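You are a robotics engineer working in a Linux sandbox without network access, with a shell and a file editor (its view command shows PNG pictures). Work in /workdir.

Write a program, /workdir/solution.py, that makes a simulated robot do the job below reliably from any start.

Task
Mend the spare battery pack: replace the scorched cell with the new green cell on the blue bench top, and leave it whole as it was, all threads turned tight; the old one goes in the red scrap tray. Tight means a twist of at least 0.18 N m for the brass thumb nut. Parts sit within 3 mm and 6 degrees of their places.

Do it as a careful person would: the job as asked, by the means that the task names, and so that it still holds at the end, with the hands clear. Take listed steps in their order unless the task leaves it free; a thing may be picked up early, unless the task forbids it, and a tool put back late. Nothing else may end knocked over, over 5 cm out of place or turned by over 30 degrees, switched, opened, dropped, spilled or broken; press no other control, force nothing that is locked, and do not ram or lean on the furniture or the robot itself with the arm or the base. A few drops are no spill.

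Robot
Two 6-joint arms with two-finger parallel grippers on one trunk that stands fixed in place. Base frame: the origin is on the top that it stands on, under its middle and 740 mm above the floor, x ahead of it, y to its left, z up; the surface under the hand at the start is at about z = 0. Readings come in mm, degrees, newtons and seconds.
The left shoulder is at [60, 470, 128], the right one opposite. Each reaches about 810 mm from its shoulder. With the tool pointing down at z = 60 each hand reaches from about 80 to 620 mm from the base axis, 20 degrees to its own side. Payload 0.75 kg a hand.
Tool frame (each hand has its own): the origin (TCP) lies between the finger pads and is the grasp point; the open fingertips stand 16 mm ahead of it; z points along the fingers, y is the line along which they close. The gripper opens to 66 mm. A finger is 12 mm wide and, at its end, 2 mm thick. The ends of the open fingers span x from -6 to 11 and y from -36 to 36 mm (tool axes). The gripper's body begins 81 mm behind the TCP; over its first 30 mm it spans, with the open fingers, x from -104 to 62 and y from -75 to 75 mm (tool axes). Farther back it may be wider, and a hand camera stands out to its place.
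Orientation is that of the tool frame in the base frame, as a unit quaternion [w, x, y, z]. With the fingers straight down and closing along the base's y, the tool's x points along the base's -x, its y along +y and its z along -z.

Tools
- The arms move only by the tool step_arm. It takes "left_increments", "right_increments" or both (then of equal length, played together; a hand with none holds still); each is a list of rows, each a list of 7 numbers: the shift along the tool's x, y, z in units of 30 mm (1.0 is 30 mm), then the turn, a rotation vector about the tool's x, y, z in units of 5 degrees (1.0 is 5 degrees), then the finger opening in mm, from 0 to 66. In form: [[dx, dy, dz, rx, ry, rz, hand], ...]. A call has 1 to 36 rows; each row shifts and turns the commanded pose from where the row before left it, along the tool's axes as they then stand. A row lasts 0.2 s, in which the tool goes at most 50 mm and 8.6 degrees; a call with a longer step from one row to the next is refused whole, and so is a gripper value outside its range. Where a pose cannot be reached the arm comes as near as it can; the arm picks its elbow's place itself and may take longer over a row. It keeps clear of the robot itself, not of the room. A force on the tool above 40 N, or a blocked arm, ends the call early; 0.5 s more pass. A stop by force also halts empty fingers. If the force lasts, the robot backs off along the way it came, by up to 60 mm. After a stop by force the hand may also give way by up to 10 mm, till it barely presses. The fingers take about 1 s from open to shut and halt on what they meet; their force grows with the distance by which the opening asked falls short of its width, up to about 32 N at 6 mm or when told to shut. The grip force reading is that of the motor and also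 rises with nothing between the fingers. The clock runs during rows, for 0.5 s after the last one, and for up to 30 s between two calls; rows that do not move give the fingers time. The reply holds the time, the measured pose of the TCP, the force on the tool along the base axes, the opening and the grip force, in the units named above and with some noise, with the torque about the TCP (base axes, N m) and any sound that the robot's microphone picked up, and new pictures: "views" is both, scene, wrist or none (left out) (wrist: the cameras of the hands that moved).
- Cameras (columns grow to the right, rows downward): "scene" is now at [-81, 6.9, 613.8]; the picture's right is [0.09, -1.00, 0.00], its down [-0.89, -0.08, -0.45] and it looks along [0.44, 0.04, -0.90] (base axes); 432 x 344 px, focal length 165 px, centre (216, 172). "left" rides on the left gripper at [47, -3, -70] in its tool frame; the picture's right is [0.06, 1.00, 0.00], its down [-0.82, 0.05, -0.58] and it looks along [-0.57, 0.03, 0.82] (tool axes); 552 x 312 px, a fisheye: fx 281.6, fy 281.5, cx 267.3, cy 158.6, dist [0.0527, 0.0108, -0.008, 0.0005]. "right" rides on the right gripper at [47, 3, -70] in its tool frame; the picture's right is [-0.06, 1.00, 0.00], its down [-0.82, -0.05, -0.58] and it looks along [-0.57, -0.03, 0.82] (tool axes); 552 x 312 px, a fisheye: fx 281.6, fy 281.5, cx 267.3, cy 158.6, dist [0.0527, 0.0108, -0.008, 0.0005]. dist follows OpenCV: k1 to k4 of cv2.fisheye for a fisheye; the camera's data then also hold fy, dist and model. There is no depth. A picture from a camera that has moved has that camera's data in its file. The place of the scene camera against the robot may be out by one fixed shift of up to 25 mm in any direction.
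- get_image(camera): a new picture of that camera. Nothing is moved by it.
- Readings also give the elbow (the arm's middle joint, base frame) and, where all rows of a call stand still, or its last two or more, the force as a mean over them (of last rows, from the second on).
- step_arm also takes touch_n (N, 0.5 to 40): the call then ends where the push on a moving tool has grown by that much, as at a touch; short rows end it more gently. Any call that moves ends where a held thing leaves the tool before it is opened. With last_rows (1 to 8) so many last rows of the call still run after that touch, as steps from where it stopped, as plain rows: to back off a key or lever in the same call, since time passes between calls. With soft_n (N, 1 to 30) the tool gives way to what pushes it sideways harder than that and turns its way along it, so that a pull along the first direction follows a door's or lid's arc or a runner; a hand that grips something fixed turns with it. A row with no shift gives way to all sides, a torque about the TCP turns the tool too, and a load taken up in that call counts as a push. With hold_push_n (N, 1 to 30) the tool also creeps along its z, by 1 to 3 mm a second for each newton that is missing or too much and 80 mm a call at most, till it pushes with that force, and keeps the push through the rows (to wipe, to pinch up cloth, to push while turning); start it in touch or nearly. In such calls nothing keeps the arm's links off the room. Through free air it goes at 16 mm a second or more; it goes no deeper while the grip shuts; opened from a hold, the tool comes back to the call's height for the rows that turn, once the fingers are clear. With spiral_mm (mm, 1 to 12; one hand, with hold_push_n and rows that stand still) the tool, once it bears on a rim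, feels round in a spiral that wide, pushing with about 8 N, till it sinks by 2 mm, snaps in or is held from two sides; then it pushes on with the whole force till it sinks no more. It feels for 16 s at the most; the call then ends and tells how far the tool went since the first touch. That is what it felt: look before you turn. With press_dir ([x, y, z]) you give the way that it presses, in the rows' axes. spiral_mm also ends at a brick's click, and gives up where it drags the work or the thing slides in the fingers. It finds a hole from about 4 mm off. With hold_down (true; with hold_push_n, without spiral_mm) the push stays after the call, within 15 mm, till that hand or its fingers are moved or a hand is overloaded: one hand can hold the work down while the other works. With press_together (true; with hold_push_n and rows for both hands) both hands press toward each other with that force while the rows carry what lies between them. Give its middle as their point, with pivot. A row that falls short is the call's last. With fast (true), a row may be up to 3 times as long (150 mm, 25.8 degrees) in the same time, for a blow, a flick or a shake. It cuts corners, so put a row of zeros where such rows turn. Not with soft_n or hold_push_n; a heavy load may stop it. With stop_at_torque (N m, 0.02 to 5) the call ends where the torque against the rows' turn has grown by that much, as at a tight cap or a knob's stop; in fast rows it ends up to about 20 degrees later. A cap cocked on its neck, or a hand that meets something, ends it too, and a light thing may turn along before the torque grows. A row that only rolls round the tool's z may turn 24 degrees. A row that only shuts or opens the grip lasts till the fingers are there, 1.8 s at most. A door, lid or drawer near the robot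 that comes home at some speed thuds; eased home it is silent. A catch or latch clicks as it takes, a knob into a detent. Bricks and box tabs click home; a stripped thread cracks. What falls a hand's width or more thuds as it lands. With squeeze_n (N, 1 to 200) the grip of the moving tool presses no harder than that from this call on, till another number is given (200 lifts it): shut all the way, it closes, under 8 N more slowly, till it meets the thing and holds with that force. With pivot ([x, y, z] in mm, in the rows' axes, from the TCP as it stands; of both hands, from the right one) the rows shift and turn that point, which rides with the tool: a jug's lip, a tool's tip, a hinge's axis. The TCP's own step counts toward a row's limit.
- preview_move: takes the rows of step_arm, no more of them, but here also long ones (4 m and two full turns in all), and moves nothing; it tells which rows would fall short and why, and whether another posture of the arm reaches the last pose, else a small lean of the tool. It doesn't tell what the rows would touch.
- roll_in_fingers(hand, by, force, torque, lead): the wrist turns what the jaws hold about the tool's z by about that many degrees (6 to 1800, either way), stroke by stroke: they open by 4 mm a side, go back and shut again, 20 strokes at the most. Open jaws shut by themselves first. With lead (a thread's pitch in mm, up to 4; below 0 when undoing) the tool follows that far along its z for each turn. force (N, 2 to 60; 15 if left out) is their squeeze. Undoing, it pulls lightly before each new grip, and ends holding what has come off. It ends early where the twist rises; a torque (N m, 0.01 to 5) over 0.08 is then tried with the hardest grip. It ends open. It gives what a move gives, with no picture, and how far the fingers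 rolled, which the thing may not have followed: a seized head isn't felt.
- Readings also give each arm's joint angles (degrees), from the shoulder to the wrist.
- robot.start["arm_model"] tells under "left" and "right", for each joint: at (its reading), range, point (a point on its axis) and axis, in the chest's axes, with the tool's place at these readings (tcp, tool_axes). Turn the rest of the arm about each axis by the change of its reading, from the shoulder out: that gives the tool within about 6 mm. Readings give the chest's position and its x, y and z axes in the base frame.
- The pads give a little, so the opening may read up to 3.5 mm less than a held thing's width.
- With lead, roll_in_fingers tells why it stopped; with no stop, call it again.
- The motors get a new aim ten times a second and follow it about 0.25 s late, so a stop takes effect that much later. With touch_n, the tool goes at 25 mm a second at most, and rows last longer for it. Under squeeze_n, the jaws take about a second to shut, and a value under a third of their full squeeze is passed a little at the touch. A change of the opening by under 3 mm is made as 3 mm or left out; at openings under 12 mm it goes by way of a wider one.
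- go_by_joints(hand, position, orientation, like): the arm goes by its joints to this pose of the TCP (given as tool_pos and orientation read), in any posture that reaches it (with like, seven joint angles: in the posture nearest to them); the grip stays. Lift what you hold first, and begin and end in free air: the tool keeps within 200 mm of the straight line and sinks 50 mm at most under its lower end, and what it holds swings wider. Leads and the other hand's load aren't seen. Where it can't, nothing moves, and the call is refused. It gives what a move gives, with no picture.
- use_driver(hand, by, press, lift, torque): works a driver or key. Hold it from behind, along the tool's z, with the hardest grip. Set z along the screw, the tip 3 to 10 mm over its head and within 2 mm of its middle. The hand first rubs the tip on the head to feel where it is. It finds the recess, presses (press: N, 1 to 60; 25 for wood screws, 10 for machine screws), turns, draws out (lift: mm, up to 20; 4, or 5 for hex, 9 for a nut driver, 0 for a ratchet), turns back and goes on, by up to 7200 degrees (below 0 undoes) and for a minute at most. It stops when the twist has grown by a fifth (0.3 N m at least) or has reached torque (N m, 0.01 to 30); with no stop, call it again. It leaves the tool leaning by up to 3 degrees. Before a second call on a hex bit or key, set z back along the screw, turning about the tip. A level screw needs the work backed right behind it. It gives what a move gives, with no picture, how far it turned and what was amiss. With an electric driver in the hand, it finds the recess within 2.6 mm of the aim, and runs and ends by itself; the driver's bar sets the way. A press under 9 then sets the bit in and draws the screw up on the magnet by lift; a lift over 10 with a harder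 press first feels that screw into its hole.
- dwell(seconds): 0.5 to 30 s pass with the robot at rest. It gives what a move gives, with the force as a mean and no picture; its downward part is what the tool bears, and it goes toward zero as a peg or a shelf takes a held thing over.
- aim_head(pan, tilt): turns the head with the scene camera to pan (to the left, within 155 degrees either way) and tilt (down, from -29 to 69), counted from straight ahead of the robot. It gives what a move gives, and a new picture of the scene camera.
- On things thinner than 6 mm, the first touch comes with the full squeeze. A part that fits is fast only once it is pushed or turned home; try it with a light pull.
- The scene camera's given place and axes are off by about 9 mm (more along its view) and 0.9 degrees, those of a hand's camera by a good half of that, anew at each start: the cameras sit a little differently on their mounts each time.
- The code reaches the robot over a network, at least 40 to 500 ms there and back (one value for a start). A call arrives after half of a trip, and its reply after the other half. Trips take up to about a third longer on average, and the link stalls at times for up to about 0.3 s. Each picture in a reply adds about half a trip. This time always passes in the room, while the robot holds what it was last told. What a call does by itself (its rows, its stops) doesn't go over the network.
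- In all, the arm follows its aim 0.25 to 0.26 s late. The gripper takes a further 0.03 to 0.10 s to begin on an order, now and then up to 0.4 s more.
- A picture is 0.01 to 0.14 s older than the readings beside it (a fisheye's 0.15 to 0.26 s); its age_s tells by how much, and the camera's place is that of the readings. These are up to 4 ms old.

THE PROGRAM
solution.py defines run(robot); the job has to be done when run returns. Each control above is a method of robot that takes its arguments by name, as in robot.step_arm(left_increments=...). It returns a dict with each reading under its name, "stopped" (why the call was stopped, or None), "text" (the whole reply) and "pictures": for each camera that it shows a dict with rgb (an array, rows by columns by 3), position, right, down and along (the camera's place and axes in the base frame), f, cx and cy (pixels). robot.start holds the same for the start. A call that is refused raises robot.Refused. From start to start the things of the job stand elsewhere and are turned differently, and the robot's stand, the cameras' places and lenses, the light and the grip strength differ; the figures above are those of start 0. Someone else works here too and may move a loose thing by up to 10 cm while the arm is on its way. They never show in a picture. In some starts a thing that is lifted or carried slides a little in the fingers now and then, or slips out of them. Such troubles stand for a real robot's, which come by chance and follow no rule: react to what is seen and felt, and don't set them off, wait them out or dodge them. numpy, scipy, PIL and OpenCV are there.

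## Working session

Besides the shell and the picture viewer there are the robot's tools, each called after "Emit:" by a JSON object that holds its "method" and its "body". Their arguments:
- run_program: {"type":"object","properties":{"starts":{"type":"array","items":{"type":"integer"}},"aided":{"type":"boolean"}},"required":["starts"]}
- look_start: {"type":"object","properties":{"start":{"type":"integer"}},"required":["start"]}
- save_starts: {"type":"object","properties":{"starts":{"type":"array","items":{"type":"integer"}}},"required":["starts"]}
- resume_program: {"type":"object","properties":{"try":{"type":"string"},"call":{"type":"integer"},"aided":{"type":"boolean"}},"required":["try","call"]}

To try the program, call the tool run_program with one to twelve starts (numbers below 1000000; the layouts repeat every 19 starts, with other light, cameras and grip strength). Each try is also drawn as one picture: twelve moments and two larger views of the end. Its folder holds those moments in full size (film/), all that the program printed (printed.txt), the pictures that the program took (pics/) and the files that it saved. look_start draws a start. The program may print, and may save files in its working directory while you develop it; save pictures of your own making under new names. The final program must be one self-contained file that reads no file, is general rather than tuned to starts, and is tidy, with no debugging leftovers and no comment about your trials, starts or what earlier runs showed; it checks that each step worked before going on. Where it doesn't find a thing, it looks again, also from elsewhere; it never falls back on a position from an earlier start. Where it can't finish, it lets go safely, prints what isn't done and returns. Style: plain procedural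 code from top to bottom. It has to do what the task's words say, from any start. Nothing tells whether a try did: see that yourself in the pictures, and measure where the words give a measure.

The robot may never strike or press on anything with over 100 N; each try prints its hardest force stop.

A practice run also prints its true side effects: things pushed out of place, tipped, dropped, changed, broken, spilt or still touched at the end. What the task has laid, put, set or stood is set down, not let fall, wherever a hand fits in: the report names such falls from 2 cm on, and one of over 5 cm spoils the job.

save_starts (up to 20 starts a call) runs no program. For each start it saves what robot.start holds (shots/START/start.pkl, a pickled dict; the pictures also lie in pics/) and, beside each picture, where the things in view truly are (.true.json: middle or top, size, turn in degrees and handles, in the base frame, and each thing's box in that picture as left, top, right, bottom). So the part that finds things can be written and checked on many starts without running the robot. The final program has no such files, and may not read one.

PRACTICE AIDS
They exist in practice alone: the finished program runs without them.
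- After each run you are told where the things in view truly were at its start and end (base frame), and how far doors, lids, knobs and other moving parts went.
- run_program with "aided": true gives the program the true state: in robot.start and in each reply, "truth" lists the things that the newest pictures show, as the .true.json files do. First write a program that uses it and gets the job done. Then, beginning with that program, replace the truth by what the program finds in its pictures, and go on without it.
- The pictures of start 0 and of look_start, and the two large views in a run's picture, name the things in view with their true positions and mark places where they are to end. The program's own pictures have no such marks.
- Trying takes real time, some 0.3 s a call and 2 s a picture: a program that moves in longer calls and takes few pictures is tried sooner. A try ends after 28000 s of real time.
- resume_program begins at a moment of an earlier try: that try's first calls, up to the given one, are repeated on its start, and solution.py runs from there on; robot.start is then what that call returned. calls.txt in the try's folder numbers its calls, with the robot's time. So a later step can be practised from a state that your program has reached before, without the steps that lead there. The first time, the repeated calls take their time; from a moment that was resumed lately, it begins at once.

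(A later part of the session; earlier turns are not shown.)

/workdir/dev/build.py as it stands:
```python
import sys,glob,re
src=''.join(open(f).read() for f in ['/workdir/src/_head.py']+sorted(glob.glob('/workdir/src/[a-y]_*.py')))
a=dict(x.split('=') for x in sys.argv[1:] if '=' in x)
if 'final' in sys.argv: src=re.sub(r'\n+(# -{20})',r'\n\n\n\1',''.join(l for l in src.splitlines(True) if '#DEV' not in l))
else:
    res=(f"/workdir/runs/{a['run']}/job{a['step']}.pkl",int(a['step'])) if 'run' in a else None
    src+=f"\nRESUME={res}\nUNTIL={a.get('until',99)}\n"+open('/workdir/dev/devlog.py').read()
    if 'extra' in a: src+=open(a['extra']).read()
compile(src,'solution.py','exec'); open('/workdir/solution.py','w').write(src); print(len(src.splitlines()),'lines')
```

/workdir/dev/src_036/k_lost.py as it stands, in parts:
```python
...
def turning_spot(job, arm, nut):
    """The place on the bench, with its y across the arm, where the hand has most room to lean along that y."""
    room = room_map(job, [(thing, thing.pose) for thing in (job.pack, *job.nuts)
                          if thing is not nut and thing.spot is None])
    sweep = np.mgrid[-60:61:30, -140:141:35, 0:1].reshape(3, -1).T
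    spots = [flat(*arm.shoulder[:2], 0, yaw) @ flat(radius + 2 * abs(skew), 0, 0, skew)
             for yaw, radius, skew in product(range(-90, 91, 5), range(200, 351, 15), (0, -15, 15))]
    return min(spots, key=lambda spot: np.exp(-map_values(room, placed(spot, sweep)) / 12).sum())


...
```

```bash
cd /workdir && sed -i 's/sweep = np.mgrid\[-60:61:30, -140:141:35, 0:1\]/sweep = np.mgrid[-75:76:30, -140:141:35, 0:1]/' src/k_lost.py && grep -n "sweep =" src/k_lost.py && python3 dev/build.py final && python3 dev/lint.py; wc -l solution.py; grep -n "DEV\|log_note\|dev_" solution.py; awk 'length>120' solution.py | wc -l; cp solution.py dev/final_037.py; sed -n 1,420p solution.py
```

```text
111:    sweep = np.mgrid[-75:76:30, -140:141:35, 0:1].reshape(3, -1).T
1920 lines
unused local along in visible_edges
unused local brightness in calibrate_mount
unused local score in search
unused local loose in locate_load
unused local plan in footprint
unused local vacant in dress_pack
unused ['run']
long lines []
1920 solution.py
0
"""Mend the spare battery pack: swap its scorched cell for the new one and put it together again.

The two thumb nuts, the hood, the board and the spacer come off and wait on the bench. The scorched cell goes
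into the scrap tray and the new one into its slot, the right way up. Then all goes back and the nuts are turned tight.
Things are found by fitting their outlines to the hand cameras' pictures, which also calibrates the arms.
"""
from itertools import product
from types import SimpleNamespace as Record

import cv2
import numpy as np
from numpy.linalg import inv, norm
from scipy.linalg import block_diag
from scipy.spatial.transform import Rotation


# ------------------------------------------------------------------ geometry
# Poses are 4 x 4 matrices in millimetres; angles are in degrees.

def rotation(vector):
    return cv2.Rodrigues(np.radians(np.asarray(vector, float)))[0]


def rotation_vector(matrix):
    return Rotation.from_matrix(matrix[:3, :3]).as_rotvec(degrees=True)


def pose(position=(0, 0, 0), turn=(0, 0, 0)):
    """A pose from a position and a rotation (a vector or a matrix)."""
    result = np.eye(4)
    result[:3, :3] = turn if np.ndim(turn) == 2 else rotation(turn)
    result[:3, 3] = position
    return result


def flat(x, y, z=0.0, yaw=0.0):
    return pose((x, y, z), (0, 0, yaw))


def nudged(base, step):
    """The pose after a shift and a turn (six numbers) along its own axes."""
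    return base @ pose(step[:3], step[3:])


def difference(base, other):
    """The six numbers that nudge base onto other."""
    between = inv(base) @ other
    return np.r_[between[:3, 3], rotation_vector(between)]


def raised(base, height):
    return flat(0, 0, height) @ base


def placed(base, points):
    return np.asarray(points, float) @ base[:3, :3].T + base[:3, 3]


def heading(base):
    return np.degrees(np.arctan2(base[1, 0], base[0, 0]))


def wrapped(angle):
    return (angle + 180) % 360 - 180


def tool_pose(position, yaw, pitch=0.0):
    """Fingers down, the camera looking toward yaw; pitch swings the fingers that way."""
    return flat(*position, yaw) @ pose(turn=(0, 180 - pitch, 0))


def squared(matrix):
    left, _, right = np.linalg.svd(np.array(matrix, float))
    return left @ right


# ------------------------------------------------------------------ shapes and their edges
# A shape is a list of upright blocks with rounded corners; one without height is a mark.
# A block's weight tells how much its edges count in a fit; loose blocks shift and turn together within their play.

NEAR_REACHES, WIDE_REACHES = (6, 4, 3, 2, 2), (11, 8, 5, 3.5, 2.5, 2, 2)
PLAY = np.array([0.7, 0.7, 0.4])


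def block(half_x, half_y, corner, bottom, top, colour=None, x=0.0, weight=1.0):
    return Record(half=np.array([half_x, half_y], float), corner=corner, bottom=bottom, top=top,
                  colour=colour, middle=np.array([x, 0.0]), weight=weight, loose=False)


def disc(radius, bottom, top, colour=None, x=0.0, weight=1.0):
    return block(radius, radius, radius, bottom, top, colour, x, weight)


def lifted(shape, height, x=0.0, weight=1.0, loose=False):
    return [Record(**{**vars(b), "bottom": b.bottom + height, "top": b.top + height, "middle": b.middle + (x, 0),
                      "weight": b.weight * weight, "loose": loose}) for b in shape]


def outline(b, spacing):
    """Points round a block and their outward normals, in plan."""
    inner = b.half - b.corner
    count = max(3, int(np.pi / 2 * b.corner / spacing * 1.5))
    points, normals = [], []
    for quarter, signs in enumerate(((1, 1), (-1, 1), (-1, -1), (1, -1))):
        angles = (quarter + (np.arange(count) + 0.5) / count) * np.pi / 2
        arc = np.c_[np.cos(angles), np.sin(angles)]
        side = np.array([-np.sin(quarter * np.pi / 2), np.cos(quarter * np.pi / 2)])
        length = 2 * inner[quarter % 2]
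        steps = int(length / spacing)
        along = np.outer((np.arange(steps) + 0.5) * length / max(steps, 1), (-side[1], side[0]))
        points += [inner * signs + b.corner * arc, inner * signs + b.corner * side + along]
        normals += [arc, np.tile(side, (steps, 1))]
    return np.vstack(points) + b.middle, np.vstack(normals)


def hidden_by(b, points, eye):
    """Which points does the block hide from the eye?"""
    rays = eye - points
    rays[np.abs(rays) < 1e-9] = 1e-9
    low = (np.r_[b.middle - b.half, b.bottom] + 0.05 - points) / rays
    high = (np.r_[b.middle + b.half, b.top] - 0.05 - points) / rays
    enter, leave = np.minimum(low, high).max(1), np.maximum(low, high).min(1)
    if b.corner == b.half[0]:
        offset = points[:, :2] - b.middle
        square = (rays[:, :2] ** 2).sum(1)
        nearest = -(offset * rays[:, :2]).sum(1) / square
        depth = nearest ** 2 - ((offset ** 2).sum(1) - b.corner ** 2) / square
        enter = np.maximum(enter, nearest - np.sqrt(np.maximum(depth, 0)))
        leave = np.minimum(leave, nearest + np.sqrt(np.maximum(depth, 0)))
    return (leave > np.maximum(enter, 0) + 1e-6) & (enter < 1)


def visible_edges(shape, eye, spacing=2.5):
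    """Points on the outlines and marks that the eye sees, with their directions, weights and looseness."""
    found = []
    for b in shape:
        if not b.weight:
            continue
        plan, normals = outline(b, spacing)
        facing = ((eye[:2] - plan) * normals).sum(1) > 0
        along = np.c_[-normals[:, 1], normals[:, 0], np.zeros(len(plan))]
        rims = [(b.top, facing != (eye[2] > b.top)), (b.bottom, facing != (eye[2] < b.bottom))]
        if b.top == b.bottom:
            rims = [(b.top, np.ones(len(plan), bool))]
        points = [np.c_[plan, np.full(len(plan), z)][shown] for z, shown in rims]
        directions = [along[shown] for _, shown in rims]
        heights = np.arange(b.bottom + spacing / 2, b.top, spacing)
        for k in np.flatnonzero(facing != np.roll(facing, 1)):
            centre = plan[k] - b.corner * normals[k]
            to_eye = eye[:2] - centre
            angle = np.arctan2(to_eye[1], to_eye[0]) + (-1 if facing[k] else 1) * np.arccos(
                min(1.0, b.corner / norm(to_eye)))
            rim = centre + b.corner * np.array([np.cos(angle), np.sin(angle)])
            points.append(np.c_[np.tile(rim, (len(heights), 1)), heights])
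            directions.append(np.tile((0.0, 0.0, 1.0), (len(heights), 1)))
        points, directions = np.vstack(points), np.vstack(directions)
        shown = np.ones(len(points), bool)
        for other in shape:
            if other is not b and other.top > other.bottom:
                shown &= ~hidden_by(other, points, eye)
        found.append((points[shown], directions[shown], np.full(shown.sum(), b.weight),
                      np.full(shown.sum(), bool(b.loose))))
    return [np.concatenate(part) for part in zip(*found)]


def project(picture, points):
    """Pixels of points given in the camera's axes."""
    lens = picture.lens
    radius = np.hypot(points[..., 0], points[..., 1]) + 1e-9
    if lens.get("model") == "fisheye":
        angle = np.arctan2(radius, points[..., 2])
        spread = angle * np.polyval([*lens["dist"][::-1], 1], np.minimum(angle, 1.4) ** 2)
    else:
        spread = radius / np.maximum(points[..., 2], 1e-3)
    focal = (lens["f"], lens.get("fy", lens["f"]))
    return points[..., :2] * (spread / radius)[..., None] * focal + (lens["cx"], lens["cy"])


def sample(image, pixels):
    grid = np.clip(pixels, -1e4, 1e4).astype(np.float32)
    return cv2.remap(image, grid if grid.ndim == 3 else grid[:, None], None, cv2.INTER_LINEAR)


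def nearest_edges(picture, pixels, normals, reach):
    """How far along each normal the likeliest edge lies, how strong it is and whether it can be seen."""
    steps = np.arange(-reach - 1, reach + 1.01, 0.5)
    lines = pixels[:, None] + steps[:, None] * normals[:, None]
    across = (normals[:, ::-1] * (1.2, -1.2))[:, None]
    profile = sum(sample(picture.rgb, lines + side * across) for side in (-1, 0, 1)) / 3
    slope = norm(profile[:, 2:] - profile[:, :-2], axis=2)
    steps, clear = steps[1:-1], sample(picture.clear, lines)[:, 1:-1] > 0.99
    peak = np.zeros_like(clear)
    peak[:, 1:-1] = (slope[:, 1:-1] >= slope[:, :-2]) & (slope[:, 1:-1] > slope[:, 2:])
    merit = (peak & clear) * np.sqrt(slope) * np.exp(-(steps / reach) ** 2)
    rows, best = np.arange(len(pixels)), np.clip(merit.argmax(1), 1, len(steps) - 2)
    before, top, after = (slope[rows, best + k] for k in (-1, 0, 1))
    offset = steps[best] + np.clip((before - after) / np.minimum(before - 2 * top + after, -1e-6), -2, 2) / 4
    return offset, top * (merit[rows, best] > 0), clear[:, len(steps) // 2]


def edge_pixels(picture, relative, points, directions):
    """Where edge points fall in the picture, and the directions across them there."""
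    pixels = project(picture, placed(relative, points))
    tangents = project(picture, placed(relative, points + 0.1 * directions)) - pixels
    return pixels, tangents[:, ::-1] * (1, -1) / (norm(tangents, axis=1, keepdims=True) + 1e-12)


def slide_to_edges(picture, shape, relative):
    """The shift along a long shape's x that best brings its crosswise edges onto the picture's."""
    points, directions, *_ = visible_edges(shape, inv(relative)[:3, 3])
    crosswise = abs(directions[:, 0]) < 0.7
    shifts, scores = np.arange(-60, 60.1, 1.0), []
    for shift in shifts:
        pixels, normals = edge_pixels(picture, relative, points[crosswise] + (shift, 0, 0), directions[crosswise])
        step = norm(sample(picture.rgb, pixels + 1.5 * normals) - sample(picture.rgb, pixels - 1.5 * normals), axis=2)
        scores.append(((np.minimum(step / 25, 1) - 0.5) * sample(picture.clear, pixels)).sum())
    return shifts[np.argmax(scores)]


def fit_edges(picture, edges_for, seen_from, prior, covariance, start=None, reaches=NEAR_REACHES):
    """Adjust a state so that a shape's edges lie on the picture's.

    seen_from(state) is the shape's pose in the camera's axes, edges_for(eye) its edges.
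    """
    stiffness = block_diag(inv(covariance), np.diag(PLAY ** -2))
    state, play = np.array(prior if start is None else start, float), np.zeros(3)
    result = Record(state=state, covariance=covariance, support=0.0, share=0.0)
    for reach in reaches:
        relative = seen_from(state)
        points, directions, worth, loose = edges_for(inv(relative)[:3, 3])
        if len(points) < 8:
            return result
        points = np.where(loose[:, None], placed(flat(*play[:2], 0, play[2]), points), points)
        pixels, normals = edge_pixels(picture, relative, points, directions)
        offsets, strength, clear = nearest_edges(picture, pixels, normals, reach)
        used = clear & (strength > 2.5)
        if used.sum() < 8:
            return result
        by_pose = np.stack([((project(picture, placed(nudged(relative, step), points)) - pixels)
                             * normals).sum(1) for step in np.eye(6) * 0.01], 1) / 0.01
        by_state = np.stack([difference(relative, seen_from(state + step))
                             for step in np.eye(len(state)) * 0.01], 1) / 0.01
        slopes = np.c_[by_pose @ by_state, by_pose[:, [0, 1, 5]] * loose[:, None]]
        width, change = max(0.6, 0.3 * reach), np.zeros(len(stiffness))
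        trust = used * worth * np.minimum(strength / 12, 1) / width ** 2 / max(2, worth[used].sum() / 60)
        for _ in range(5):
            weights = trust / (1 + ((offsets - slopes @ change) / width) ** 2) ** 2
            normal = slopes.T @ (slopes * weights[:, None]) + stiffness
            change = np.linalg.solve(normal, slopes.T @ (weights * offsets) - stiffness @ np.r_[state - prior, play])
        state, play = state + change[:-3], play + change[-3:]
    slack = np.hypot(1.2, 0.35 * picture.lens["f"] / norm(placed(relative, points), axis=1))
    agree = used * np.exp(-((offsets - slopes @ change) / slack) ** 2) * np.minimum(strength / 6, 1)
    crosswise = clear & (abs(directions[:, 0]) < 0.7)
    share = min(agree.sum() / clear.sum(), (agree[crosswise].sum() + 2) / (crosswise.sum() + 2))
    strain = np.r_[state - prior, play] @ stiffness @ np.r_[state - prior, play]
    return Record(state=state, covariance=inv(normal)[:-3, :-3], share=share, support=share * agree.sum() - strain)


# ------------------------------------------------------------------ the things of the job
# Each shape has its origin under its middle and its x along its length.

STUD_X, STUD_TOP, CUP_TOP = (-92.0, 92.0), 126.0, 28.0
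SLOT_X = (-60.0, -20.0, 20.0, 60.0)
SEAT = {"cell": 14.0, "spacer": 76.0, "board": 84.7, "hood": 14.0, "nut": 116.0}
CELL_LENGTH, CRADLE_HEIGHT, TRAY_FLOOR = 70.0, 22.0, 4.0
NUT_REST = 122.0
LYING = pose(turn=(0, 90, 0)) @ flat(0, 0, -CELL_LENGTH / 2)

NUT = [disc(13, 5, 15.35, "yellow"), disc(7, 0, 5), *(disc(3.15, z, z, weight=2) for z in (0, 16))]
HOOD = [block(110.6, 27.5, 4.4, 0.4, 102, "grey"), *(disc(3.7, 102, 102, x=x) for x in STUD_X)]
BOARD = [block(102.8, 18.9, 3.4, 5.3, 6.4, "green"), block(15.5, 12, 0.5, 6.4, 22.5, weight=0.4),
         *(disc(3.6, 6.4, 6.4, x=x) for x in STUD_X)]
SPACER = [block(105, 22, 4.6, 0.2, 13.4, "yellow"), *(disc(9.3, 13.4, 13.4, x=x) for x in SLOT_X),
          *(disc(3.5, 13.4, 13.4, x=x) for x in STUD_X), *(disc(16.6, 0.2, 0.2, x=x) for x in SLOT_X)]
NEW_CELL = [disc(16, 0.6, 55, "green"), disc(16, 55, 69.4, "red"), disc(13, 0, 0.6), disc(7, 69.4, 70.2)]
OLD_CELL = [disc(16, 0.6, 69.4, "brown")]
TRAY = [block(65, 55, 10, 1, 32, "red")]
BASE = [block(119.9, 45.8, 3.6, 3.3, 12, "dark"), *(disc(2.65, 14, STUD_TOP, x=x) for x in STUD_X),
        *(disc(18.7, 14, CUP_TOP, x=x, weight=0) for x in SLOT_X)]

# The gripper's body as a rectangle, and the trunk, thinned by as much as that rectangle is too wide.
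GRIPPER_BODY = np.mgrid[-104:63:20.75, -75:76:18.75, -81:-80].reshape(3, -1).T
TRUNK = [disc(60, 0, 110), disc(16, 110, 600)]

# How each is held from above: the tool's height over its foot, the widths by which it can be taken,
# the opening that frees it, and how high over its seat it first meets the studs or the cup's rim.
GRIPS = {"nut": Record(height=20, widths=(26,), opening=42, entry=4),
         "hood": Record(height=95, widths=(55,), opening=66, entry=13),
         "board": Record(height=26.5, widths=(24, 38, 17), opening=54, entry=36.5),
         "spacer": Record(height=18.5, widths=(44,), opening=60, entry=42),
         "old cell": Record(height=65, widths=(32,), opening=46, entry=14),
         "new cell": Record(height=65, widths=(32,), opening=46, entry=14)}

# The turns about its x at which a part that has tumbled stays lying.
TUMBLES = {"board": (180, 114, -114), "spacer": (180,), "nut": (40, 90, 180)}

# The cosine of the lean up to which a thing counts as standing.
UPRIGHT = 0.85


# ------------------------------------------------------------------ the arms
# An arm's errors are twelve numbers: six for the joints' readings and six for the camera's mount.

JOINTS = [0, 1, 3, 4, 5, 6]
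JOINT_DOUBT = (1.0, 0.8, 0.8, 2.5, 2.5, 4.0)
MOUNT_DOUBT = (4.0, 4.0, 6.0, 0.35, 0.35, 0.35)


def new_arm(robot, name):
    start = robot.start
    model, lens = start["arm_model"][name], start["pictures"][name]
    chest = np.array(start["chest position"])
    axes = np.array(model["axis"])[JOINTS]
    arm = Record(robot=robot, name=name, axes=axes / norm(axes, axis=1, keepdims=True),
                 points=np.array(model["point"])[JOINTS] + chest,
                 home=np.array(model["at"])[JOINTS], limits=np.array(model["range"])[JOINTS],
                 home_tool=pose(model["tcp"] + chest, squared(model["tool_axes"]).T),
                 errors=np.zeros(12), doubt=np.diag(np.r_[JOINT_DOUBT, MOUNT_DOUBT, np.ones(6)] ** 2),
                 balance=first_balance(lens["rgb"]), sightings=0, trim=np.zeros(6), opening=66.0,
                 load=None, hold=None, lost=None)
    arm.shoulder, arm.spin = arm.points[1], np.sign(arm.axes[5] @ arm.home_tool[:3, 2])
    take_readings(arm, start)
    arm.aim, arm.last_view = arm.joints, arm.joints
    camera = pose(lens["position"], squared([lens["right"], lens["down"], lens["along"]]).T)
    arm.mount = inv(forward(arm, arm.joints)) @ camera
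    return arm


def chain(arm, joints):
    """The tool's pose, and how it shifts and turns for a degree of each joint."""
    moved, axes, points = np.eye(4), [], []
    for axis, point, angle in zip(arm.axes, arm.points, joints - arm.home):
        axes.append(moved[:3, :3] @ axis)
        points.append(placed(moved, point))
        turn = rotation(axis * angle)
        moved = moved @ pose(point - turn @ point, turn)
    tool = moved @ arm.home_tool
    return tool, np.c_[np.radians(np.cross(axes, tool[:3, 3] - points)), axes].T


def forward(arm, joints):
    return chain(arm, joints)[0]


def gap(base, other):
    """The shift and turn from one pose to another, along the base frame's axes."""
    return np.r_[other[:3, 3] - base[:3, 3], rotation_vector(other[:3, :3] @ base[:3, :3].T)]


def take_readings(arm, reply):
    """Blend the rounded joint angles with the tool's pose into finer angles."""
    w, x, y, z = reply[arm.name + "_orientation"]
    read = pose(reply[arm.name + "_tool_pos"], Rotation.from_quat([x, y, z, w]).as_matrix())
    joints = np.array(reply[arm.name + "_joint angles"])[JOINTS]
    tool, slopes = chain(arm, joints)
    weights = 1 / np.repeat([0.08, 0.05, 0.035], [3, 3, 6])
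    arm.joints = joints + np.linalg.lstsq(np.vstack([slopes, np.eye(6)]) * weights[:, None],
                                          np.r_[gap(tool, read), np.zeros(6)] * weights, rcond=None)[0]
    arm.width = reply[arm.name + "_gripper_width"]
    arm.twist = np.dot(reply[arm.name + "_torque"], tool[:3, 2])
    arm.stopped = reply.get("stopped")


def tool_now(arm):
    return forward(arm, arm.joints + arm.errors[:6])


def mount_of(arm, errors=None):
    return nudged(arm.mount, (arm.errors if errors is None else errors)[6:12])


def camera_of(arm, picture, errors=None):
    errors = arm.errors if errors is None else errors
    return forward(arm, picture.joints + errors[:6]) @ mount_of(arm, errors)


def joints_for(arm, goal):
    """The joint readings at which the tool truly has this pose, with the elbow up; None out of reach."""
    joints = np.array([bearing(arm, goal[:3, 3]) * arm.axes[0, 2], 0, 80, 0, 95, 0.0])
    turn = forward(arm, joints)[:3, :3].T @ goal[:3, :3]
    joints[5] = arm.spin * np.degrees(np.arctan2(turn[1, 0] - turn[0, 1], turn[0, 0] + turn[1, 1]))
    weights = np.repeat([1.0, 3.0], 3)
    for _ in range(40):
        tool, slopes = chain(arm, joints)
        miss, slopes = gap(tool, goal) * weights, slopes * weights[:, None]
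        if norm(miss) < 0.01:
            return wrapped(joints - arm.errors[:6])
        step = np.linalg.solve(slopes.T @ slopes + 0.003 * np.eye(6), slopes.T @ miss)
        joints = joints + step * min(1, 20 / abs(step).max())
    return None


def bearing(arm, point):
    return np.degrees(np.arctan2(point[1] - arm.shoulder[1], point[0] - arm.shoulder[0]))


def radius_of(arm, point):
    return norm(np.asarray(point)[..., :2] - arm.shoulder[:2], axis=-1)


def strain_of(arm, goal):
    """0 for a comfortable pose, more for one near full stretch or a joint's end."""
    joints = joints_for(arm, goal)
    if joints is None:
        return 1000.0
    stretch = norm(placed(goal, (0, 0, -200)) - arm.shoulder)
    beyond = np.maximum(arm.limits[:, 0] + 8 - joints, joints - arm.limits[:, 1] + 8)
    return max(stretch - 565, 0) + 10 * np.maximum(beyond, 0).sum()


# ------------------------------------------------------------------ pictures

BENCH_TINT = np.log(125) + np.array([-0.22, 0, 0.13])


def first_balance(rgb):
    """What makes up for a dark camera, as an addend to the logarithms of red, green and blue."""
    return np.full(3, max(0.0, np.log(160 / (np.percentile(rgb[..., 1], 90) + 6))))
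```

Emit:
{"method": "run_program", "body": {"starts": [1012,1013,1014,1015,1016,1017,1018,1019,1020,1021,1022,1023]}}

```text
start 1012: the program ran to its end; ended at 1654 s after 690 calls; force stops 0; side effects: none; picture: runs/037_start1012/film.png
truly, at the start (base frame, mm): battery pack base middle [178.0, 106.0, 63.0], turned -117.0 degrees; green cell middle [152.0, -129.0, 22.0], turned -90.0 degrees; battery pack hood middle [178.0, 106.0, 65.0], turned -117.0 degrees; brass thumb nut middle [220.0, 188.0, 124.0], turned -117.0 degrees; brass thumb nut middle [136.0, 24.0, 124.0], turned -117.0 degrees; scrap top [144.0, -219.0, 4.0], turned 89.0 degrees; bench meter range knob middle [324.0, 479.0, 50.0], turned to 0.0 degrees (shut 0.0, open 180.0); bench meter middle [445.0, 550.0, 45.0], turned -85.0 degrees; safety goggles middle [460.0, -420.0, 37.0], turned -115.0 degrees; red scrap tray middle [144.0, -219.0, 16.0], turned 89.0 degrees
truly, at the end (base frame, mm): battery pack base middle [176.0, 107.0, 63.0], turned -118.0 degrees; battery pack hood middle [175.0, 106.0, 65.0], turned -118.0 degrees; brass thumb nut middle [219.0, 188.0, 124.0], turned 151.0 degrees; brass thumb nut middle [134.0, 25.0, 124.0], turned -18.0 degrees; scorched cell middle [147.0, -218.0, 20.0], turned -1.0 degrees; scrap top [144.0, -221.0, 4.0], turned 90.0 degrees; bench meter range knob middle [324.0, 479.0, 50.0], turned to 0.0 degrees (shut 0.0, open 180.0); safety goggles middle [460.0, -420.0, 37.0], turned -115.0 degrees; bench meter middle [445.0, 550.0, 45.0], turned -85.0 degrees; red scrap tray middle [144.0, -221.0, 16.0], turned 90.0 degrees; battery leaflet middle [427.0, -74.0, 133.0], turned -95.0 degrees
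truly, parts that move: bench meter range knob turns from 0 (shut) to 180 (open) degrees: 0 at the start, 0 to 0 on the way, 0 at the end
Trying again: the nut slipped out of the left hand.
The pack is mended.

start 1013: the program ran to its end; ended at 1466 s after 606 calls; force stops 0; side effects: none; picture: runs/037_start1013/film.png
truly, at the start (base frame, mm): battery pack base middle [226.0, 257.0, 63.0], turned -112.0 degrees; green cell middle [202.0, -79.0, 22.0], turned -90.0 degrees; battery pack hood middle [226.0, 257.0, 65.0], turned -112.0 degrees; brass thumb nut middle [260.0, 342.0, 124.0], turned -112.0 degrees; brass thumb nut middle [192.0, 171.0, 124.0], turned -112.0 degrees; scrap top [240.0, -205.0, 4.0], turned -90.0 degrees; bench meter range knob middle [374.0, 529.0, 50.0], turned to 0.0 degrees (shut 0.0, open 180.0); safety goggles middle [510.0, -370.0, 37.0], turned -115.0 degrees; battery leaflet middle [454.0, 165.0, 133.0], turned -96.0 degrees; bench meter middle [495.0, 600.0, 45.0], turned -85.0 degrees; red scrap tray middle [240.0, -205.0, 16.0], turned -90.0 degrees
truly, at the end (base frame, mm): battery pack base middle [224.0, 258.0, 63.0], turned -112.0 degrees; battery pack hood middle [225.0, 258.0, 65.0], turned -111.0 degrees; brass thumb nut middle [258.0, 343.0, 124.0], turned 177.0 degrees; brass thumb nut middle [190.0, 172.0, 124.0], turned 179.0 degrees; scorched cell middle [244.0, -205.0, 20.0], turned -29.0 degrees; scrap top [240.0, -205.0, 4.0], turned -90.0 degrees; bench meter range knob middle [374.0, 529.0, 50.0], turned to 0.0 degrees (shut 0.0, open 180.0); safety goggles middle [510.0, -370.0, 37.0], turned -115.0 degrees; bench meter middle [495.0, 600.0, 45.0], turned -85.0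 degrees; red scrap tray middle [240.0, -205.0, 16.0], turned -90.0 degrees; battery leaflet middle [454.0, 165.0, 133.0], turned -96.0 degrees
truly, parts that move: bench meter range knob turns from 0 (shut) to 180 (open) degrees: 0 at the start, 0 to 0 on the way, 0 at the end
The pack is mended.

start 1014: the program ran to its end; ended at 1716 s after 693 calls; force stops 0; side effects: none; picture: runs/037_start1014/film.png
truly, at the start (base frame, mm): battery pack base middle [211.0, 180.0, 63.0], turned -132.0 degrees; green cell middle [152.0, -129.0, 22.0], turned -90.0 degrees; battery pack hood middle [211.0, 180.0, 65.0], turned -132.0 degrees; brass thumb nut middle [272.0, 249.0, 124.0], turned -132.0 degrees; brass thumb nut middle [150.0, 111.0, 124.0], turned -132.0 degrees; scrap top [190.0, -255.0, 4.0], turned -90.0 degrees; safety goggles middle [460.0, -420.0, 37.0], turned -115.0 degrees; bench meter range knob middle [324.0, 479.0, 50.0], turned to 0.0 degrees (shut 0.0, open 180.0); red scrap tray middle [190.0, -255.0, 16.0], turned -90.0 degrees; bench meter middle [445.0, 550.0, 45.0], turned -85.0 degrees
truly, at the end (base frame, mm): battery pack base middle [210.0, 181.0, 63.0], turned -132.0 degrees; battery pack hood middle [211.0, 181.0, 65.0], turned -132.0 degrees; brass thumb nut middle [271.0, 249.0, 124.0], turned -128.0 degrees; brass thumb nut middle [149.0, 112.0, 124.0], turned 159.0 degrees; scorched cell middle [192.0, -255.0, 20.0], turned -31.0 degrees; scrap top [183.0, -251.0, 4.0], turned -91.0 degrees; bench meter range knob middle [324.0, 479.0, 50.0], turned to 0.0 degrees (shut 0.0, open 180.0); safety goggles middle [460.0, -420.0, 37.0], turned -115.0 degrees; bench meter middle [445.0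, 550.0, 45.0], turned -85.0 degrees; red scrap tray middle [183.0, -251.0, 16.0], turned -91.0 degrees
truly, parts that move: bench meter range knob turns from 0 (shut) to 180 (open) degrees: 0 at the start, 0 to 0 on the way, 0 at the end
Trying again: the nut slipped out of the left hand.
The pack is mended.

start 1015: the program ran to its end; ended at 1788 s after 657 calls; force stops 0; side effects: none; picture: runs/037_start1015/film.png
truly, at the start (base frame, mm): battery pack base middle [156.0, 162.0, 63.0], turned -53.0 degrees; green cell middle [202.0, -79.0, 22.0], turned -90.0 degrees; battery pack hood middle [156.0, 162.0, 65.0], turned -53.0 degrees; brass thumb nut middle [101.0, 236.0, 124.0], turned -53.0 degrees; brass thumb nut middle [211.0, 88.0, 124.0], turned -53.0 degrees; scrap top [240.0, -205.0, 4.0], turned -90.0 degrees; bench meter range knob middle [374.0, 529.0, 50.0], turned to 0.0 degrees (shut 0.0, open 180.0); safety goggles middle [510.0, -370.0, 37.0], turned -115.0 degrees; battery leaflet middle [482.0, 114.0, 133.0], turned -94.0 degrees; red scrap tray middle [240.0, -205.0, 16.0], turned -90.0 degrees; bench meter middle [495.0, 600.0, 45.0], turned -85.0 degrees
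truly, at the end (base frame, mm): battery pack base middle [157.0, 162.0, 63.0], turned -54.0 degrees; green cell middle [121.0, 210.0, 49.0], turned -54.0 degrees; green cell middle [145.0, 178.0, 49.0], turned -54.0 degrees; green cell middle [202.0, -79.0, 22.0], turned -90.0 degrees; green cell middle [192.0, 113.0, 49.0], turned -54.0 degrees; yellow cell spacer middle [339.0, 418.0, 7.0], turned -27.0 degrees; contact board middle [291.0, 259.0, 11.0], turned 93.0 degrees; battery pack hood middle [-58.0, 200.0, 51.0], turned -87.0 degrees; brass thumb nut middle [197.0, 310.0, 8.0], turned 22.0 degrees; brass thumb nut middle [208.0, 615.0, 8.0], turned 128.0 degrees; scorched cell middle [288.0, 607.0, 35.0], turned 170.0 degrees; scrap top [240.0, -205.0, 4.0], turned -90.0 degrees; bench meter range knob middle [374.0, 529.0, 50.0], turned to 0.0 degrees (shut 0.0, open 180.0); safety goggles middle [510.0, -370.0, 37.0], turned -115.0 degrees; bench meter middle [495.0, 600.0, 45.0], turned -85.0 degrees; red scrap tray middle [240.0, -205.0, 16.0], turned -90.0 degrees
truly, parts that move: bench meter range knob turns from 0 (shut) to 180 (open) degrees: 0 at the start, 0 to 0 on the way, 0 at the end
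Trying again: the right hand does not get hold of the old cell.
Trying again: the right hand does not get hold of the old cell.
Trying again: the right hand does not get hold of the old cell.
Trying again: the right hand does not get hold of the old cell.
Trying again: the right hand does not get hold of the old cell.
Stopped: the right hand does not get hold of the old cell. Not done: scrap the old cell, fit the new cell, put back the spacer, put back the board, put back the hood, screw on a nut, screw on a nut.

start 1016: the program ran to its end; ended at 1413 s after 682 calls; force stops 0; side effects: none; picture: runs/037_start1016/film.png
truly, at the start (base frame, mm): battery pack base middle [111.0, 149.0, 63.0], turned -84.0 degrees; green cell middle [102.0, -79.0, 22.0], turned -90.0 degrees; battery pack hood middle [111.0, 149.0, 65.0], turned -84.0 degrees; brass thumb nut middle [102.0, 241.0, 124.0], turned -84.0 degrees; brass thumb nut middle [121.0, 58.0, 124.0], turned -84.0 degrees; scrap top [140.0, -205.0, 4.0], turned -90.0 degrees; bench meter range knob middle [274.0, 529.0, 50.0], turned to 0.0 degrees (shut 0.0, open 180.0); bench meter middle [395.0, 600.0, 45.0], turned -85.0 degrees; safety goggles middle [410.0, -370.0, 37.0], turned -115.0 degrees; battery leaflet middle [402.0, 197.0, 133.0], turned -87.0 degrees; red scrap tray middle [140.0, -205.0, 16.0], turned -90.0 degrees
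truly, at the end (base frame, mm): battery pack base middle [111.0, 150.0, 63.0], turned -84.0 degrees; battery pack hood middle [111.0, 151.0, 65.0], turned -84.0 degrees; brass thumb nut middle [101.0, 242.0, 124.0], turned -159.0 degrees; brass thumb nut middle [120.0, 58.0, 124.0], turned -55.0 degrees; scorched cell middle [146.0, -205.0, 20.0], turned -29.0 degrees; scrap top [143.0, -206.0, 4.0], turned -90.0 degrees; bench meter range knob middle [274.0, 529.0, 50.0], turned to 0.0 degrees (shut 0.0, open 180.0); safety goggles middle [410.0, -370.0, 37.0], turned -115.0 degrees; bench meter middle [395.0, 600.0, 45.0], turned -85.0 degrees; battery leaflet middle [402.0, 197.0, 133.0], turned -87.0 degrees; red scrap tray middle [143.0, -206.0, 16.0], turned -90.0 degrees
truly, parts that move: bench meter range knob turns from 0 (shut) to 180 (open) degrees: 0 at the start, 0 to 0 on the way, 0 at the end
The pack is mended.

start 1017: the program ran to its end; ended at 1485 s after 602 calls; force stops 0; side effects: none; picture: runs/037_start1017/film.png
truly, at the start (base frame, mm): battery pack base middle [168.0, 178.0, 63.0], turned -122.0 degrees; green cell middle [152.0, -129.0, 22.0], turned -90.0 degrees; battery pack hood middle [168.0, 178.0, 65.0], turned -122.0 degrees; brass thumb nut middle [217.0, 256.0, 124.0], turned -122.0 degrees; brass thumb nut middle [119.0, 100.0, 124.0], turned -122.0 degrees; scrap top [190.0, -255.0, 4.0], turned -90.0 degrees; bench meter range knob middle [324.0, 479.0, 50.0], turned to 0.0 degrees (shut 0.0, open 180.0); bench meter middle [445.0, 550.0, 45.0], turned -85.0 degrees; safety goggles middle [460.0, -420.0, 37.0], turned -115.0 degrees; battery leaflet middle [459.0, 31.0, 133.0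], turned -95.0 degrees; red scrap tray middle [190.0, -255.0, 16.0], turned -90.0 degrees
truly, at the end (base frame, mm): battery pack base middle [167.0, 179.0, 63.0], turned -122.0 degrees; battery pack hood middle [167.0, 179.0, 65.0], turned -122.0 degrees; brass thumb nut middle [216.0, 257.0, 124.0], turned -17.0 degrees; brass thumb nut middle [118.0, 101.0, 124.0], turned 68.0 degrees; scorched cell middle [194.0, -253.0, 20.0], turned -29.0 degrees; scrap top [195.0, -256.0, 4.0], turned -90.0 degrees; bench meter range knob middle [324.0, 479.0, 50.0], turned to 0.0 degrees (shut 0.0, open 180.0); safety goggles middle [460.0, -420.0, 37.0], turned -115.0 degrees; bench meter middle [445.0, 550.0, 45.0], turned -85.0 degrees; red scrap tray middle [195.0, -256.0, 16.0], turned -90.0 degrees
truly, parts that move: bench meter range knob turns from 0 (shut) to 180 (open) degrees: 0 at the start, 0 to 0 on the way, 0 at the end
The pack is mended.

start 1018: the program ran to its end; ended at 1490 s after 614 calls; force stops 0; side effects: none; picture: runs/037_start1018/film.png
truly, at the start (base frame, mm): battery pack base middle [296.0, 115.0, 63.0], turned -146.0 degrees; green cell middle [302.0, -79.0, 22.0], turned -90.0 degrees; battery pack hood middle [296.0, 115.0, 65.0], turned -146.0 degrees; brass thumb nut middle [373.0, 166.0, 124.0], turned -146.0 degrees; brass thumb nut middle [220.0, 64.0, 124.0], turned -146.0 degrees; scrap top [340.0, -205.0, 4.0], turned -90.0 degrees; battery leaflet middle [595.0, 13.0, 133.0], turned -88.0 degrees; red scrap tray middle [340.0, -205.0, 16.0], turned -90.0 degrees; safety goggles middle [610.0, -370.0, 37.0], turned -115.0 degrees; bench meter range knob middle [474.0, 529.0, 50.0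], turned to 0.0 degrees (shut 0.0, open 180.0)
truly, at the end (base frame, mm): battery pack base middle [302.0, 116.0, 63.0], turned -148.0 degrees; battery pack hood middle [301.0, 114.0, 65.0], turned -148.0 degrees; brass thumb nut middle [380.0, 165.0, 124.0], turned 78.0 degrees; brass thumb nut middle [224.0, 67.0, 124.0], turned 139.0 degrees; scorched cell middle [343.0, -204.0, 20.0], turned -59.0 degrees; scrap top [341.0, -206.0, 4.0], turned -90.0 degrees; bench meter range knob middle [474.0, 529.0, 50.0], turned to 0.0 degrees (shut 0.0, open 180.0); red scrap tray middle [341.0, -206.0, 16.0], turned -90.0 degrees; safety goggles middle [610.0, -370.0, 37.0], turned -115.0 degrees; bench meter middle [595.0, 600.0, 45.0], turned -85.0 degrees
truly, parts that move: bench meter range knob turns from 0 (shut) to 180 (open) degrees: 0 at the start, 0 to 0 on the way, 0 at the end
The pack is mended.

start 1019: the program ran to its end; ended at 1871 s after 806 calls; force stops 0; side effects: none; picture: runs/037_start1019/film.png
truly, at the start (base frame, mm): battery pack base middle [48.0, 194.0, 63.0], turned -112.0 degrees; green cell middle [102.0, -79.0, 22.0], turned -90.0 degrees; battery pack hood middle [48.0, 194.0, 65.0], turned -112.0 degrees; brass thumb nut middle [82.0, 280.0, 124.0], turned -112.0 degrees; brass thumb nut middle [14.0, 109.0, 124.0], turned -112.0 degrees; scrap top [140.0, -205.0, 4.0], turned -90.0 degrees; safety goggles middle [410.0, -370.0, 37.0], turned -115.0 degrees; bench meter range knob middle [274.0, 529.0, 50.0], turned to 0.0 degrees (shut 0.0, open 180.0); bench meter middle [395.0, 600.0, 45.0], turned -85.0 degrees; battery leaflet middle [390.0, 28.0, 133.0], turned -96.0 degrees;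 red scrap tray middle [140.0, -205.0, 16.0], turned -90.0 degrees
truly, at the end (base frame, mm): battery pack base middle [45.0, 197.0, 63.0], turned -114.0 degrees; battery pack hood middle [45.0, 198.0, 65.0], turned -114.0 degrees; brass thumb nut middle [82.0, 282.0, 124.0], turned 165.0 degrees; brass thumb nut middle [8.0, 113.0, 124.0], turned 128.0 degrees; scorched cell middle [141.0, -201.0, 20.0], turned -29.0 degrees; scrap top [144.0, -207.0, 4.0], turned -90.0 degrees; bench meter range knob middle [274.0, 529.0, 50.0], turned to 0.0 degrees (shut 0.0, open 180.0); safety goggles middle [410.0, -370.0, 37.0], turned -115.0 degrees; bench meter middle [395.0, 600.0, 45.0], turned -85.0 degrees; red scrap tray middle [144.0, -207.0, 16.0], turned -90.0 degrees
truly, parts that move: bench meter range knob turns from 0 (shut) to 180 (open) degrees: 0 at the start, 0 to 0 on the way, 0 at the end
The pack is mended.

start 1020: the program ran to its end; ended at 1594 s after 711 calls; force stops 0; side effects: none; picture: runs/037_start1020/film.png
truly, at the start (base frame, mm): battery pack base middle [267.0, 160.0, 63.0], turned -64.0 degrees; green cell middle [252.0, -79.0, 22.0], turned -90.0 degrees; battery pack hood middle [267.0, 160.0, 65.0], turned -64.0 degrees; brass thumb nut middle [226.0, 242.0, 124.0], turned -64.0 degrees; brass thumb nut middle [308.0, 77.0, 124.0], turned -64.0 degrees; scrap top [290.0, -205.0, 4.0], turned -90.0 degrees; battery leaflet middle [526.0, 123.0, 133.0], turned -85.0 degrees; bench meter range knob middle [424.0, 529.0, 50.0], turned to 0.0 degrees (shut 0.0, open 180.0); safety goggles middle [560.0, -370.0, 37.0], turned -115.0 degrees; red scrap tray middle [290.0, -205.0, 16.0], turned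 -90.0 degrees; bench meter middle [545.0, 600.0, 45.0], turned -85.0 degrees
truly, at the end (base frame, mm): battery pack base middle [267.0, 160.0, 63.0], turned -64.0 degrees; battery pack hood middle [267.0, 161.0, 65.0], turned -64.0 degrees; brass thumb nut middle [226.0, 242.0, 124.0], turned -143.0 degrees; brass thumb nut middle [307.0, 77.0, 124.0], turned 152.0 degrees; scorched cell middle [293.0, -203.0, 20.0], turned -30.0 degrees; scrap top [290.0, -205.0, 4.0], turned -90.0 degrees; bench meter range knob middle [424.0, 529.0, 50.0], turned to 0.0 degrees (shut 0.0, open 180.0); safety goggles middle [560.0, -370.0, 37.0], turned -115.0 degrees; red scrap tray middle [290.0, -205.0, 16.0], turned -90.0 degrees; bench meter middle [545.0, 600.0, 45.0], turned -85.0 degrees; battery leaflet middle [526.0, 123.0, 133.0], turned -85.0 degrees
truly, parts that move: bench meter range knob turns from 0 (shut) to 180 (open) degrees: 0 at the start, 0 to 0 on the way, 0 at the end
Trying again: the nut slipped out of the left hand.
The pack is mended.

start 1021: the program ran to its end; ended at 1839 s after 726 calls; force stops 0; side effects: none; picture: runs/037_start1021/film.png
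truly, at the start (base frame, mm): battery pack base middle [269.0, 181.0, 63.0], turned -25.0 degrees; green cell middle [302.0, -79.0, 22.0], turned -90.0 degrees; battery pack hood middle [269.0, 181.0, 65.0], turned -25.0 degrees; brass thumb nut middle [185.0, 220.0, 124.0], turned -25.0 degrees; brass thumb nut middle [352.0, 143.0, 124.0], turned -25.0 degrees; scrap top [340.0, -205.0, 4.0], turned -90.0 degrees; bench meter range knob middle [474.0, 529.0, 50.0], turned to 0.0 degrees (shut 0.0, open 180.0); red scrap tray middle [340.0, -205.0, 16.0], turned -90.0 degrees; safety goggles middle [610.0, -370.0, 37.0], turned -115.0 degrees; bench meter middle [595.0, 600.0, 45.0], turned -85.0 degrees
truly, at the end (base frame, mm): battery pack base middle [269.0, 182.0, 63.0], turned -25.0 degrees; battery pack hood middle [268.0, 182.0, 65.0], turned -25.0 degrees; brass thumb nut middle [185.0, 221.0, 124.0], turned -58.0 degrees; brass thumb nut middle [352.0, 144.0, 124.0], turned -94.0 degrees; scorched cell middle [342.0, -203.0, 20.0], turned -59.0 degrees; scrap top [340.0, -205.0, 4.0], turned -90.0 degrees; bench meter range knob middle [474.0, 529.0, 50.0], turned to 0.0 degrees (shut 0.0, open 180.0); red scrap tray middle [340.0, -205.0, 16.0], turned -90.0 degrees; safety goggles middle [610.0, -370.0, 37.0], turned -115.0 degrees; bench meter middle [595.0, 600.0, 45.0], turned -85.0 degrees
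truly, parts that move: bench meter range knob turns from 0 (shut) to 180 (open) degrees: 0 at the start, 0 to 0 on the way, 0 at the end
Trying again: the nut slipped out of the left hand.
The pack is mended.

start 1022: the program ran to its end; ended at 1288 s after 608 calls; force stops 0; side effects: none; picture: runs/037_start1022/film.png
truly, at the start (base frame, mm): battery pack base middle [163.0, 1.0, 63.0], turned -96.0 degrees; green cell middle [302.0, -179.0, 22.0], turned -90.0 degrees; battery pack hood middle [163.0, 1.0, 65.0], turned -96.0 degrees; brass thumb nut middle [173.0, 93.0, 124.0], turned -96.0 degrees; brass thumb nut middle [154.0, -90.0, 124.0], turned -96.0 degrees; scrap top [323.0, -84.0, 4.0], turned -91.0 degrees; red scrap tray middle [323.0, -84.0, 16.0], turned -91.0 degrees; battery leaflet middle [543.0, -86.0, 133.0], turned -88.0 degrees; bench meter range knob middle [474.0, 429.0, 50.0], turned to 0.0 degrees (shut 0.0, open 180.0)
truly, at the end (base frame, mm): battery pack base middle [163.0, 2.0, 63.0], turned -96.0 degrees; battery pack hood middle [163.0, 2.0, 65.0], turned -96.0 degrees; brass thumb nut middle [173.0, 93.0, 124.0], turned 177.0 degrees; brass thumb nut middle [154.0, -90.0, 124.0], turned 163.0 degrees; scorched cell middle [322.0, -81.0, 20.0], turned -31.0 degrees; scrap top [323.0, -84.0, 4.0], turned -91.0 degrees; bench meter range knob middle [474.0, 429.0, 50.0], turned to 0.0 degrees (shut 0.0, open 180.0); safety goggles middle [610.0, -470.0, 37.0], turned -115.0 degrees; bench meter middle [596.0, 500.0, 45.0], turned -85.0 degrees
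truly, parts that move: bench meter range knob turns from 0 (shut) to 180 (open) degrees: 0 at the start, 0 to 0 on the way, 0 at the end
The pack is mended.

start 1023: the program ran to its end; ended at 1596 s after 653 calls; force stops 0; side effects: none; picture: runs/037_start1023/film.png
truly, at the start (base frame, mm): battery pack base middle [202.0, 102.0, 63.0], turned -80.0 degrees; green cell middle [152.0, -129.0, 22.0], turned -90.0 degrees; battery pack hood middle [202.0, 102.0, 65.0], turned -80.0 degrees; brass thumb nut middle [185.0, 193.0, 124.0], turned -80.0 degrees; brass thumb nut middle [219.0, 12.0, 124.0], turned -80.0 degrees; scrap top [190.0, -255.0, 4.0], turned -90.0 degrees; battery leaflet middle [411.0, 108.0, 133.0], turned -86.0 degrees; bench meter range knob middle [324.0, 479.0, 50.0], turned to 0.0 degrees (shut 0.0, open 180.0); bench meter middle [446.0, 550.0, 45.0], turned -85.0 degrees; red scrap tray middle [190.0, -255.0, 16.0], turned -90.0 degrees
truly, at the end (base frame, mm): battery pack base middle [202.0, 103.0, 63.0], turned -80.0 degrees; battery pack hood middle [202.0, 102.0, 65.0], turned -79.0 degrees; brass thumb nut middle [185.0, 193.0, 124.0], turned -77.0 degrees; brass thumb nut middle [219.0, 12.0, 124.0], turned -154.0 degrees; scorched cell middle [194.0, -254.0, 20.0], turned -30.0 degrees; scrap top [190.0, -255.0, 4.0], turned -90.0 degrees; bench meter range knob middle [324.0, 479.0, 50.0], turned to 0.0 degrees (shut 0.0, open 180.0); safety goggles middle [460.0, -420.0, 37.0], turned -115.0 degrees; bench meter middle [446.0, 550.0, 45.0], turned -85.0 degrees; red scrap tray middle [190.0, -255.0, 16.0], turned -90.0 degrees; battery leaflet middle [411.0, 108.0, 133.0], turned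 -86.0 degrees
truly, parts that move: bench meter range knob turns from 0 (shut) to 180 (open) degrees: 0 at the start, 0 to 0 on the way, 0 at the end
The pack is mended.
```

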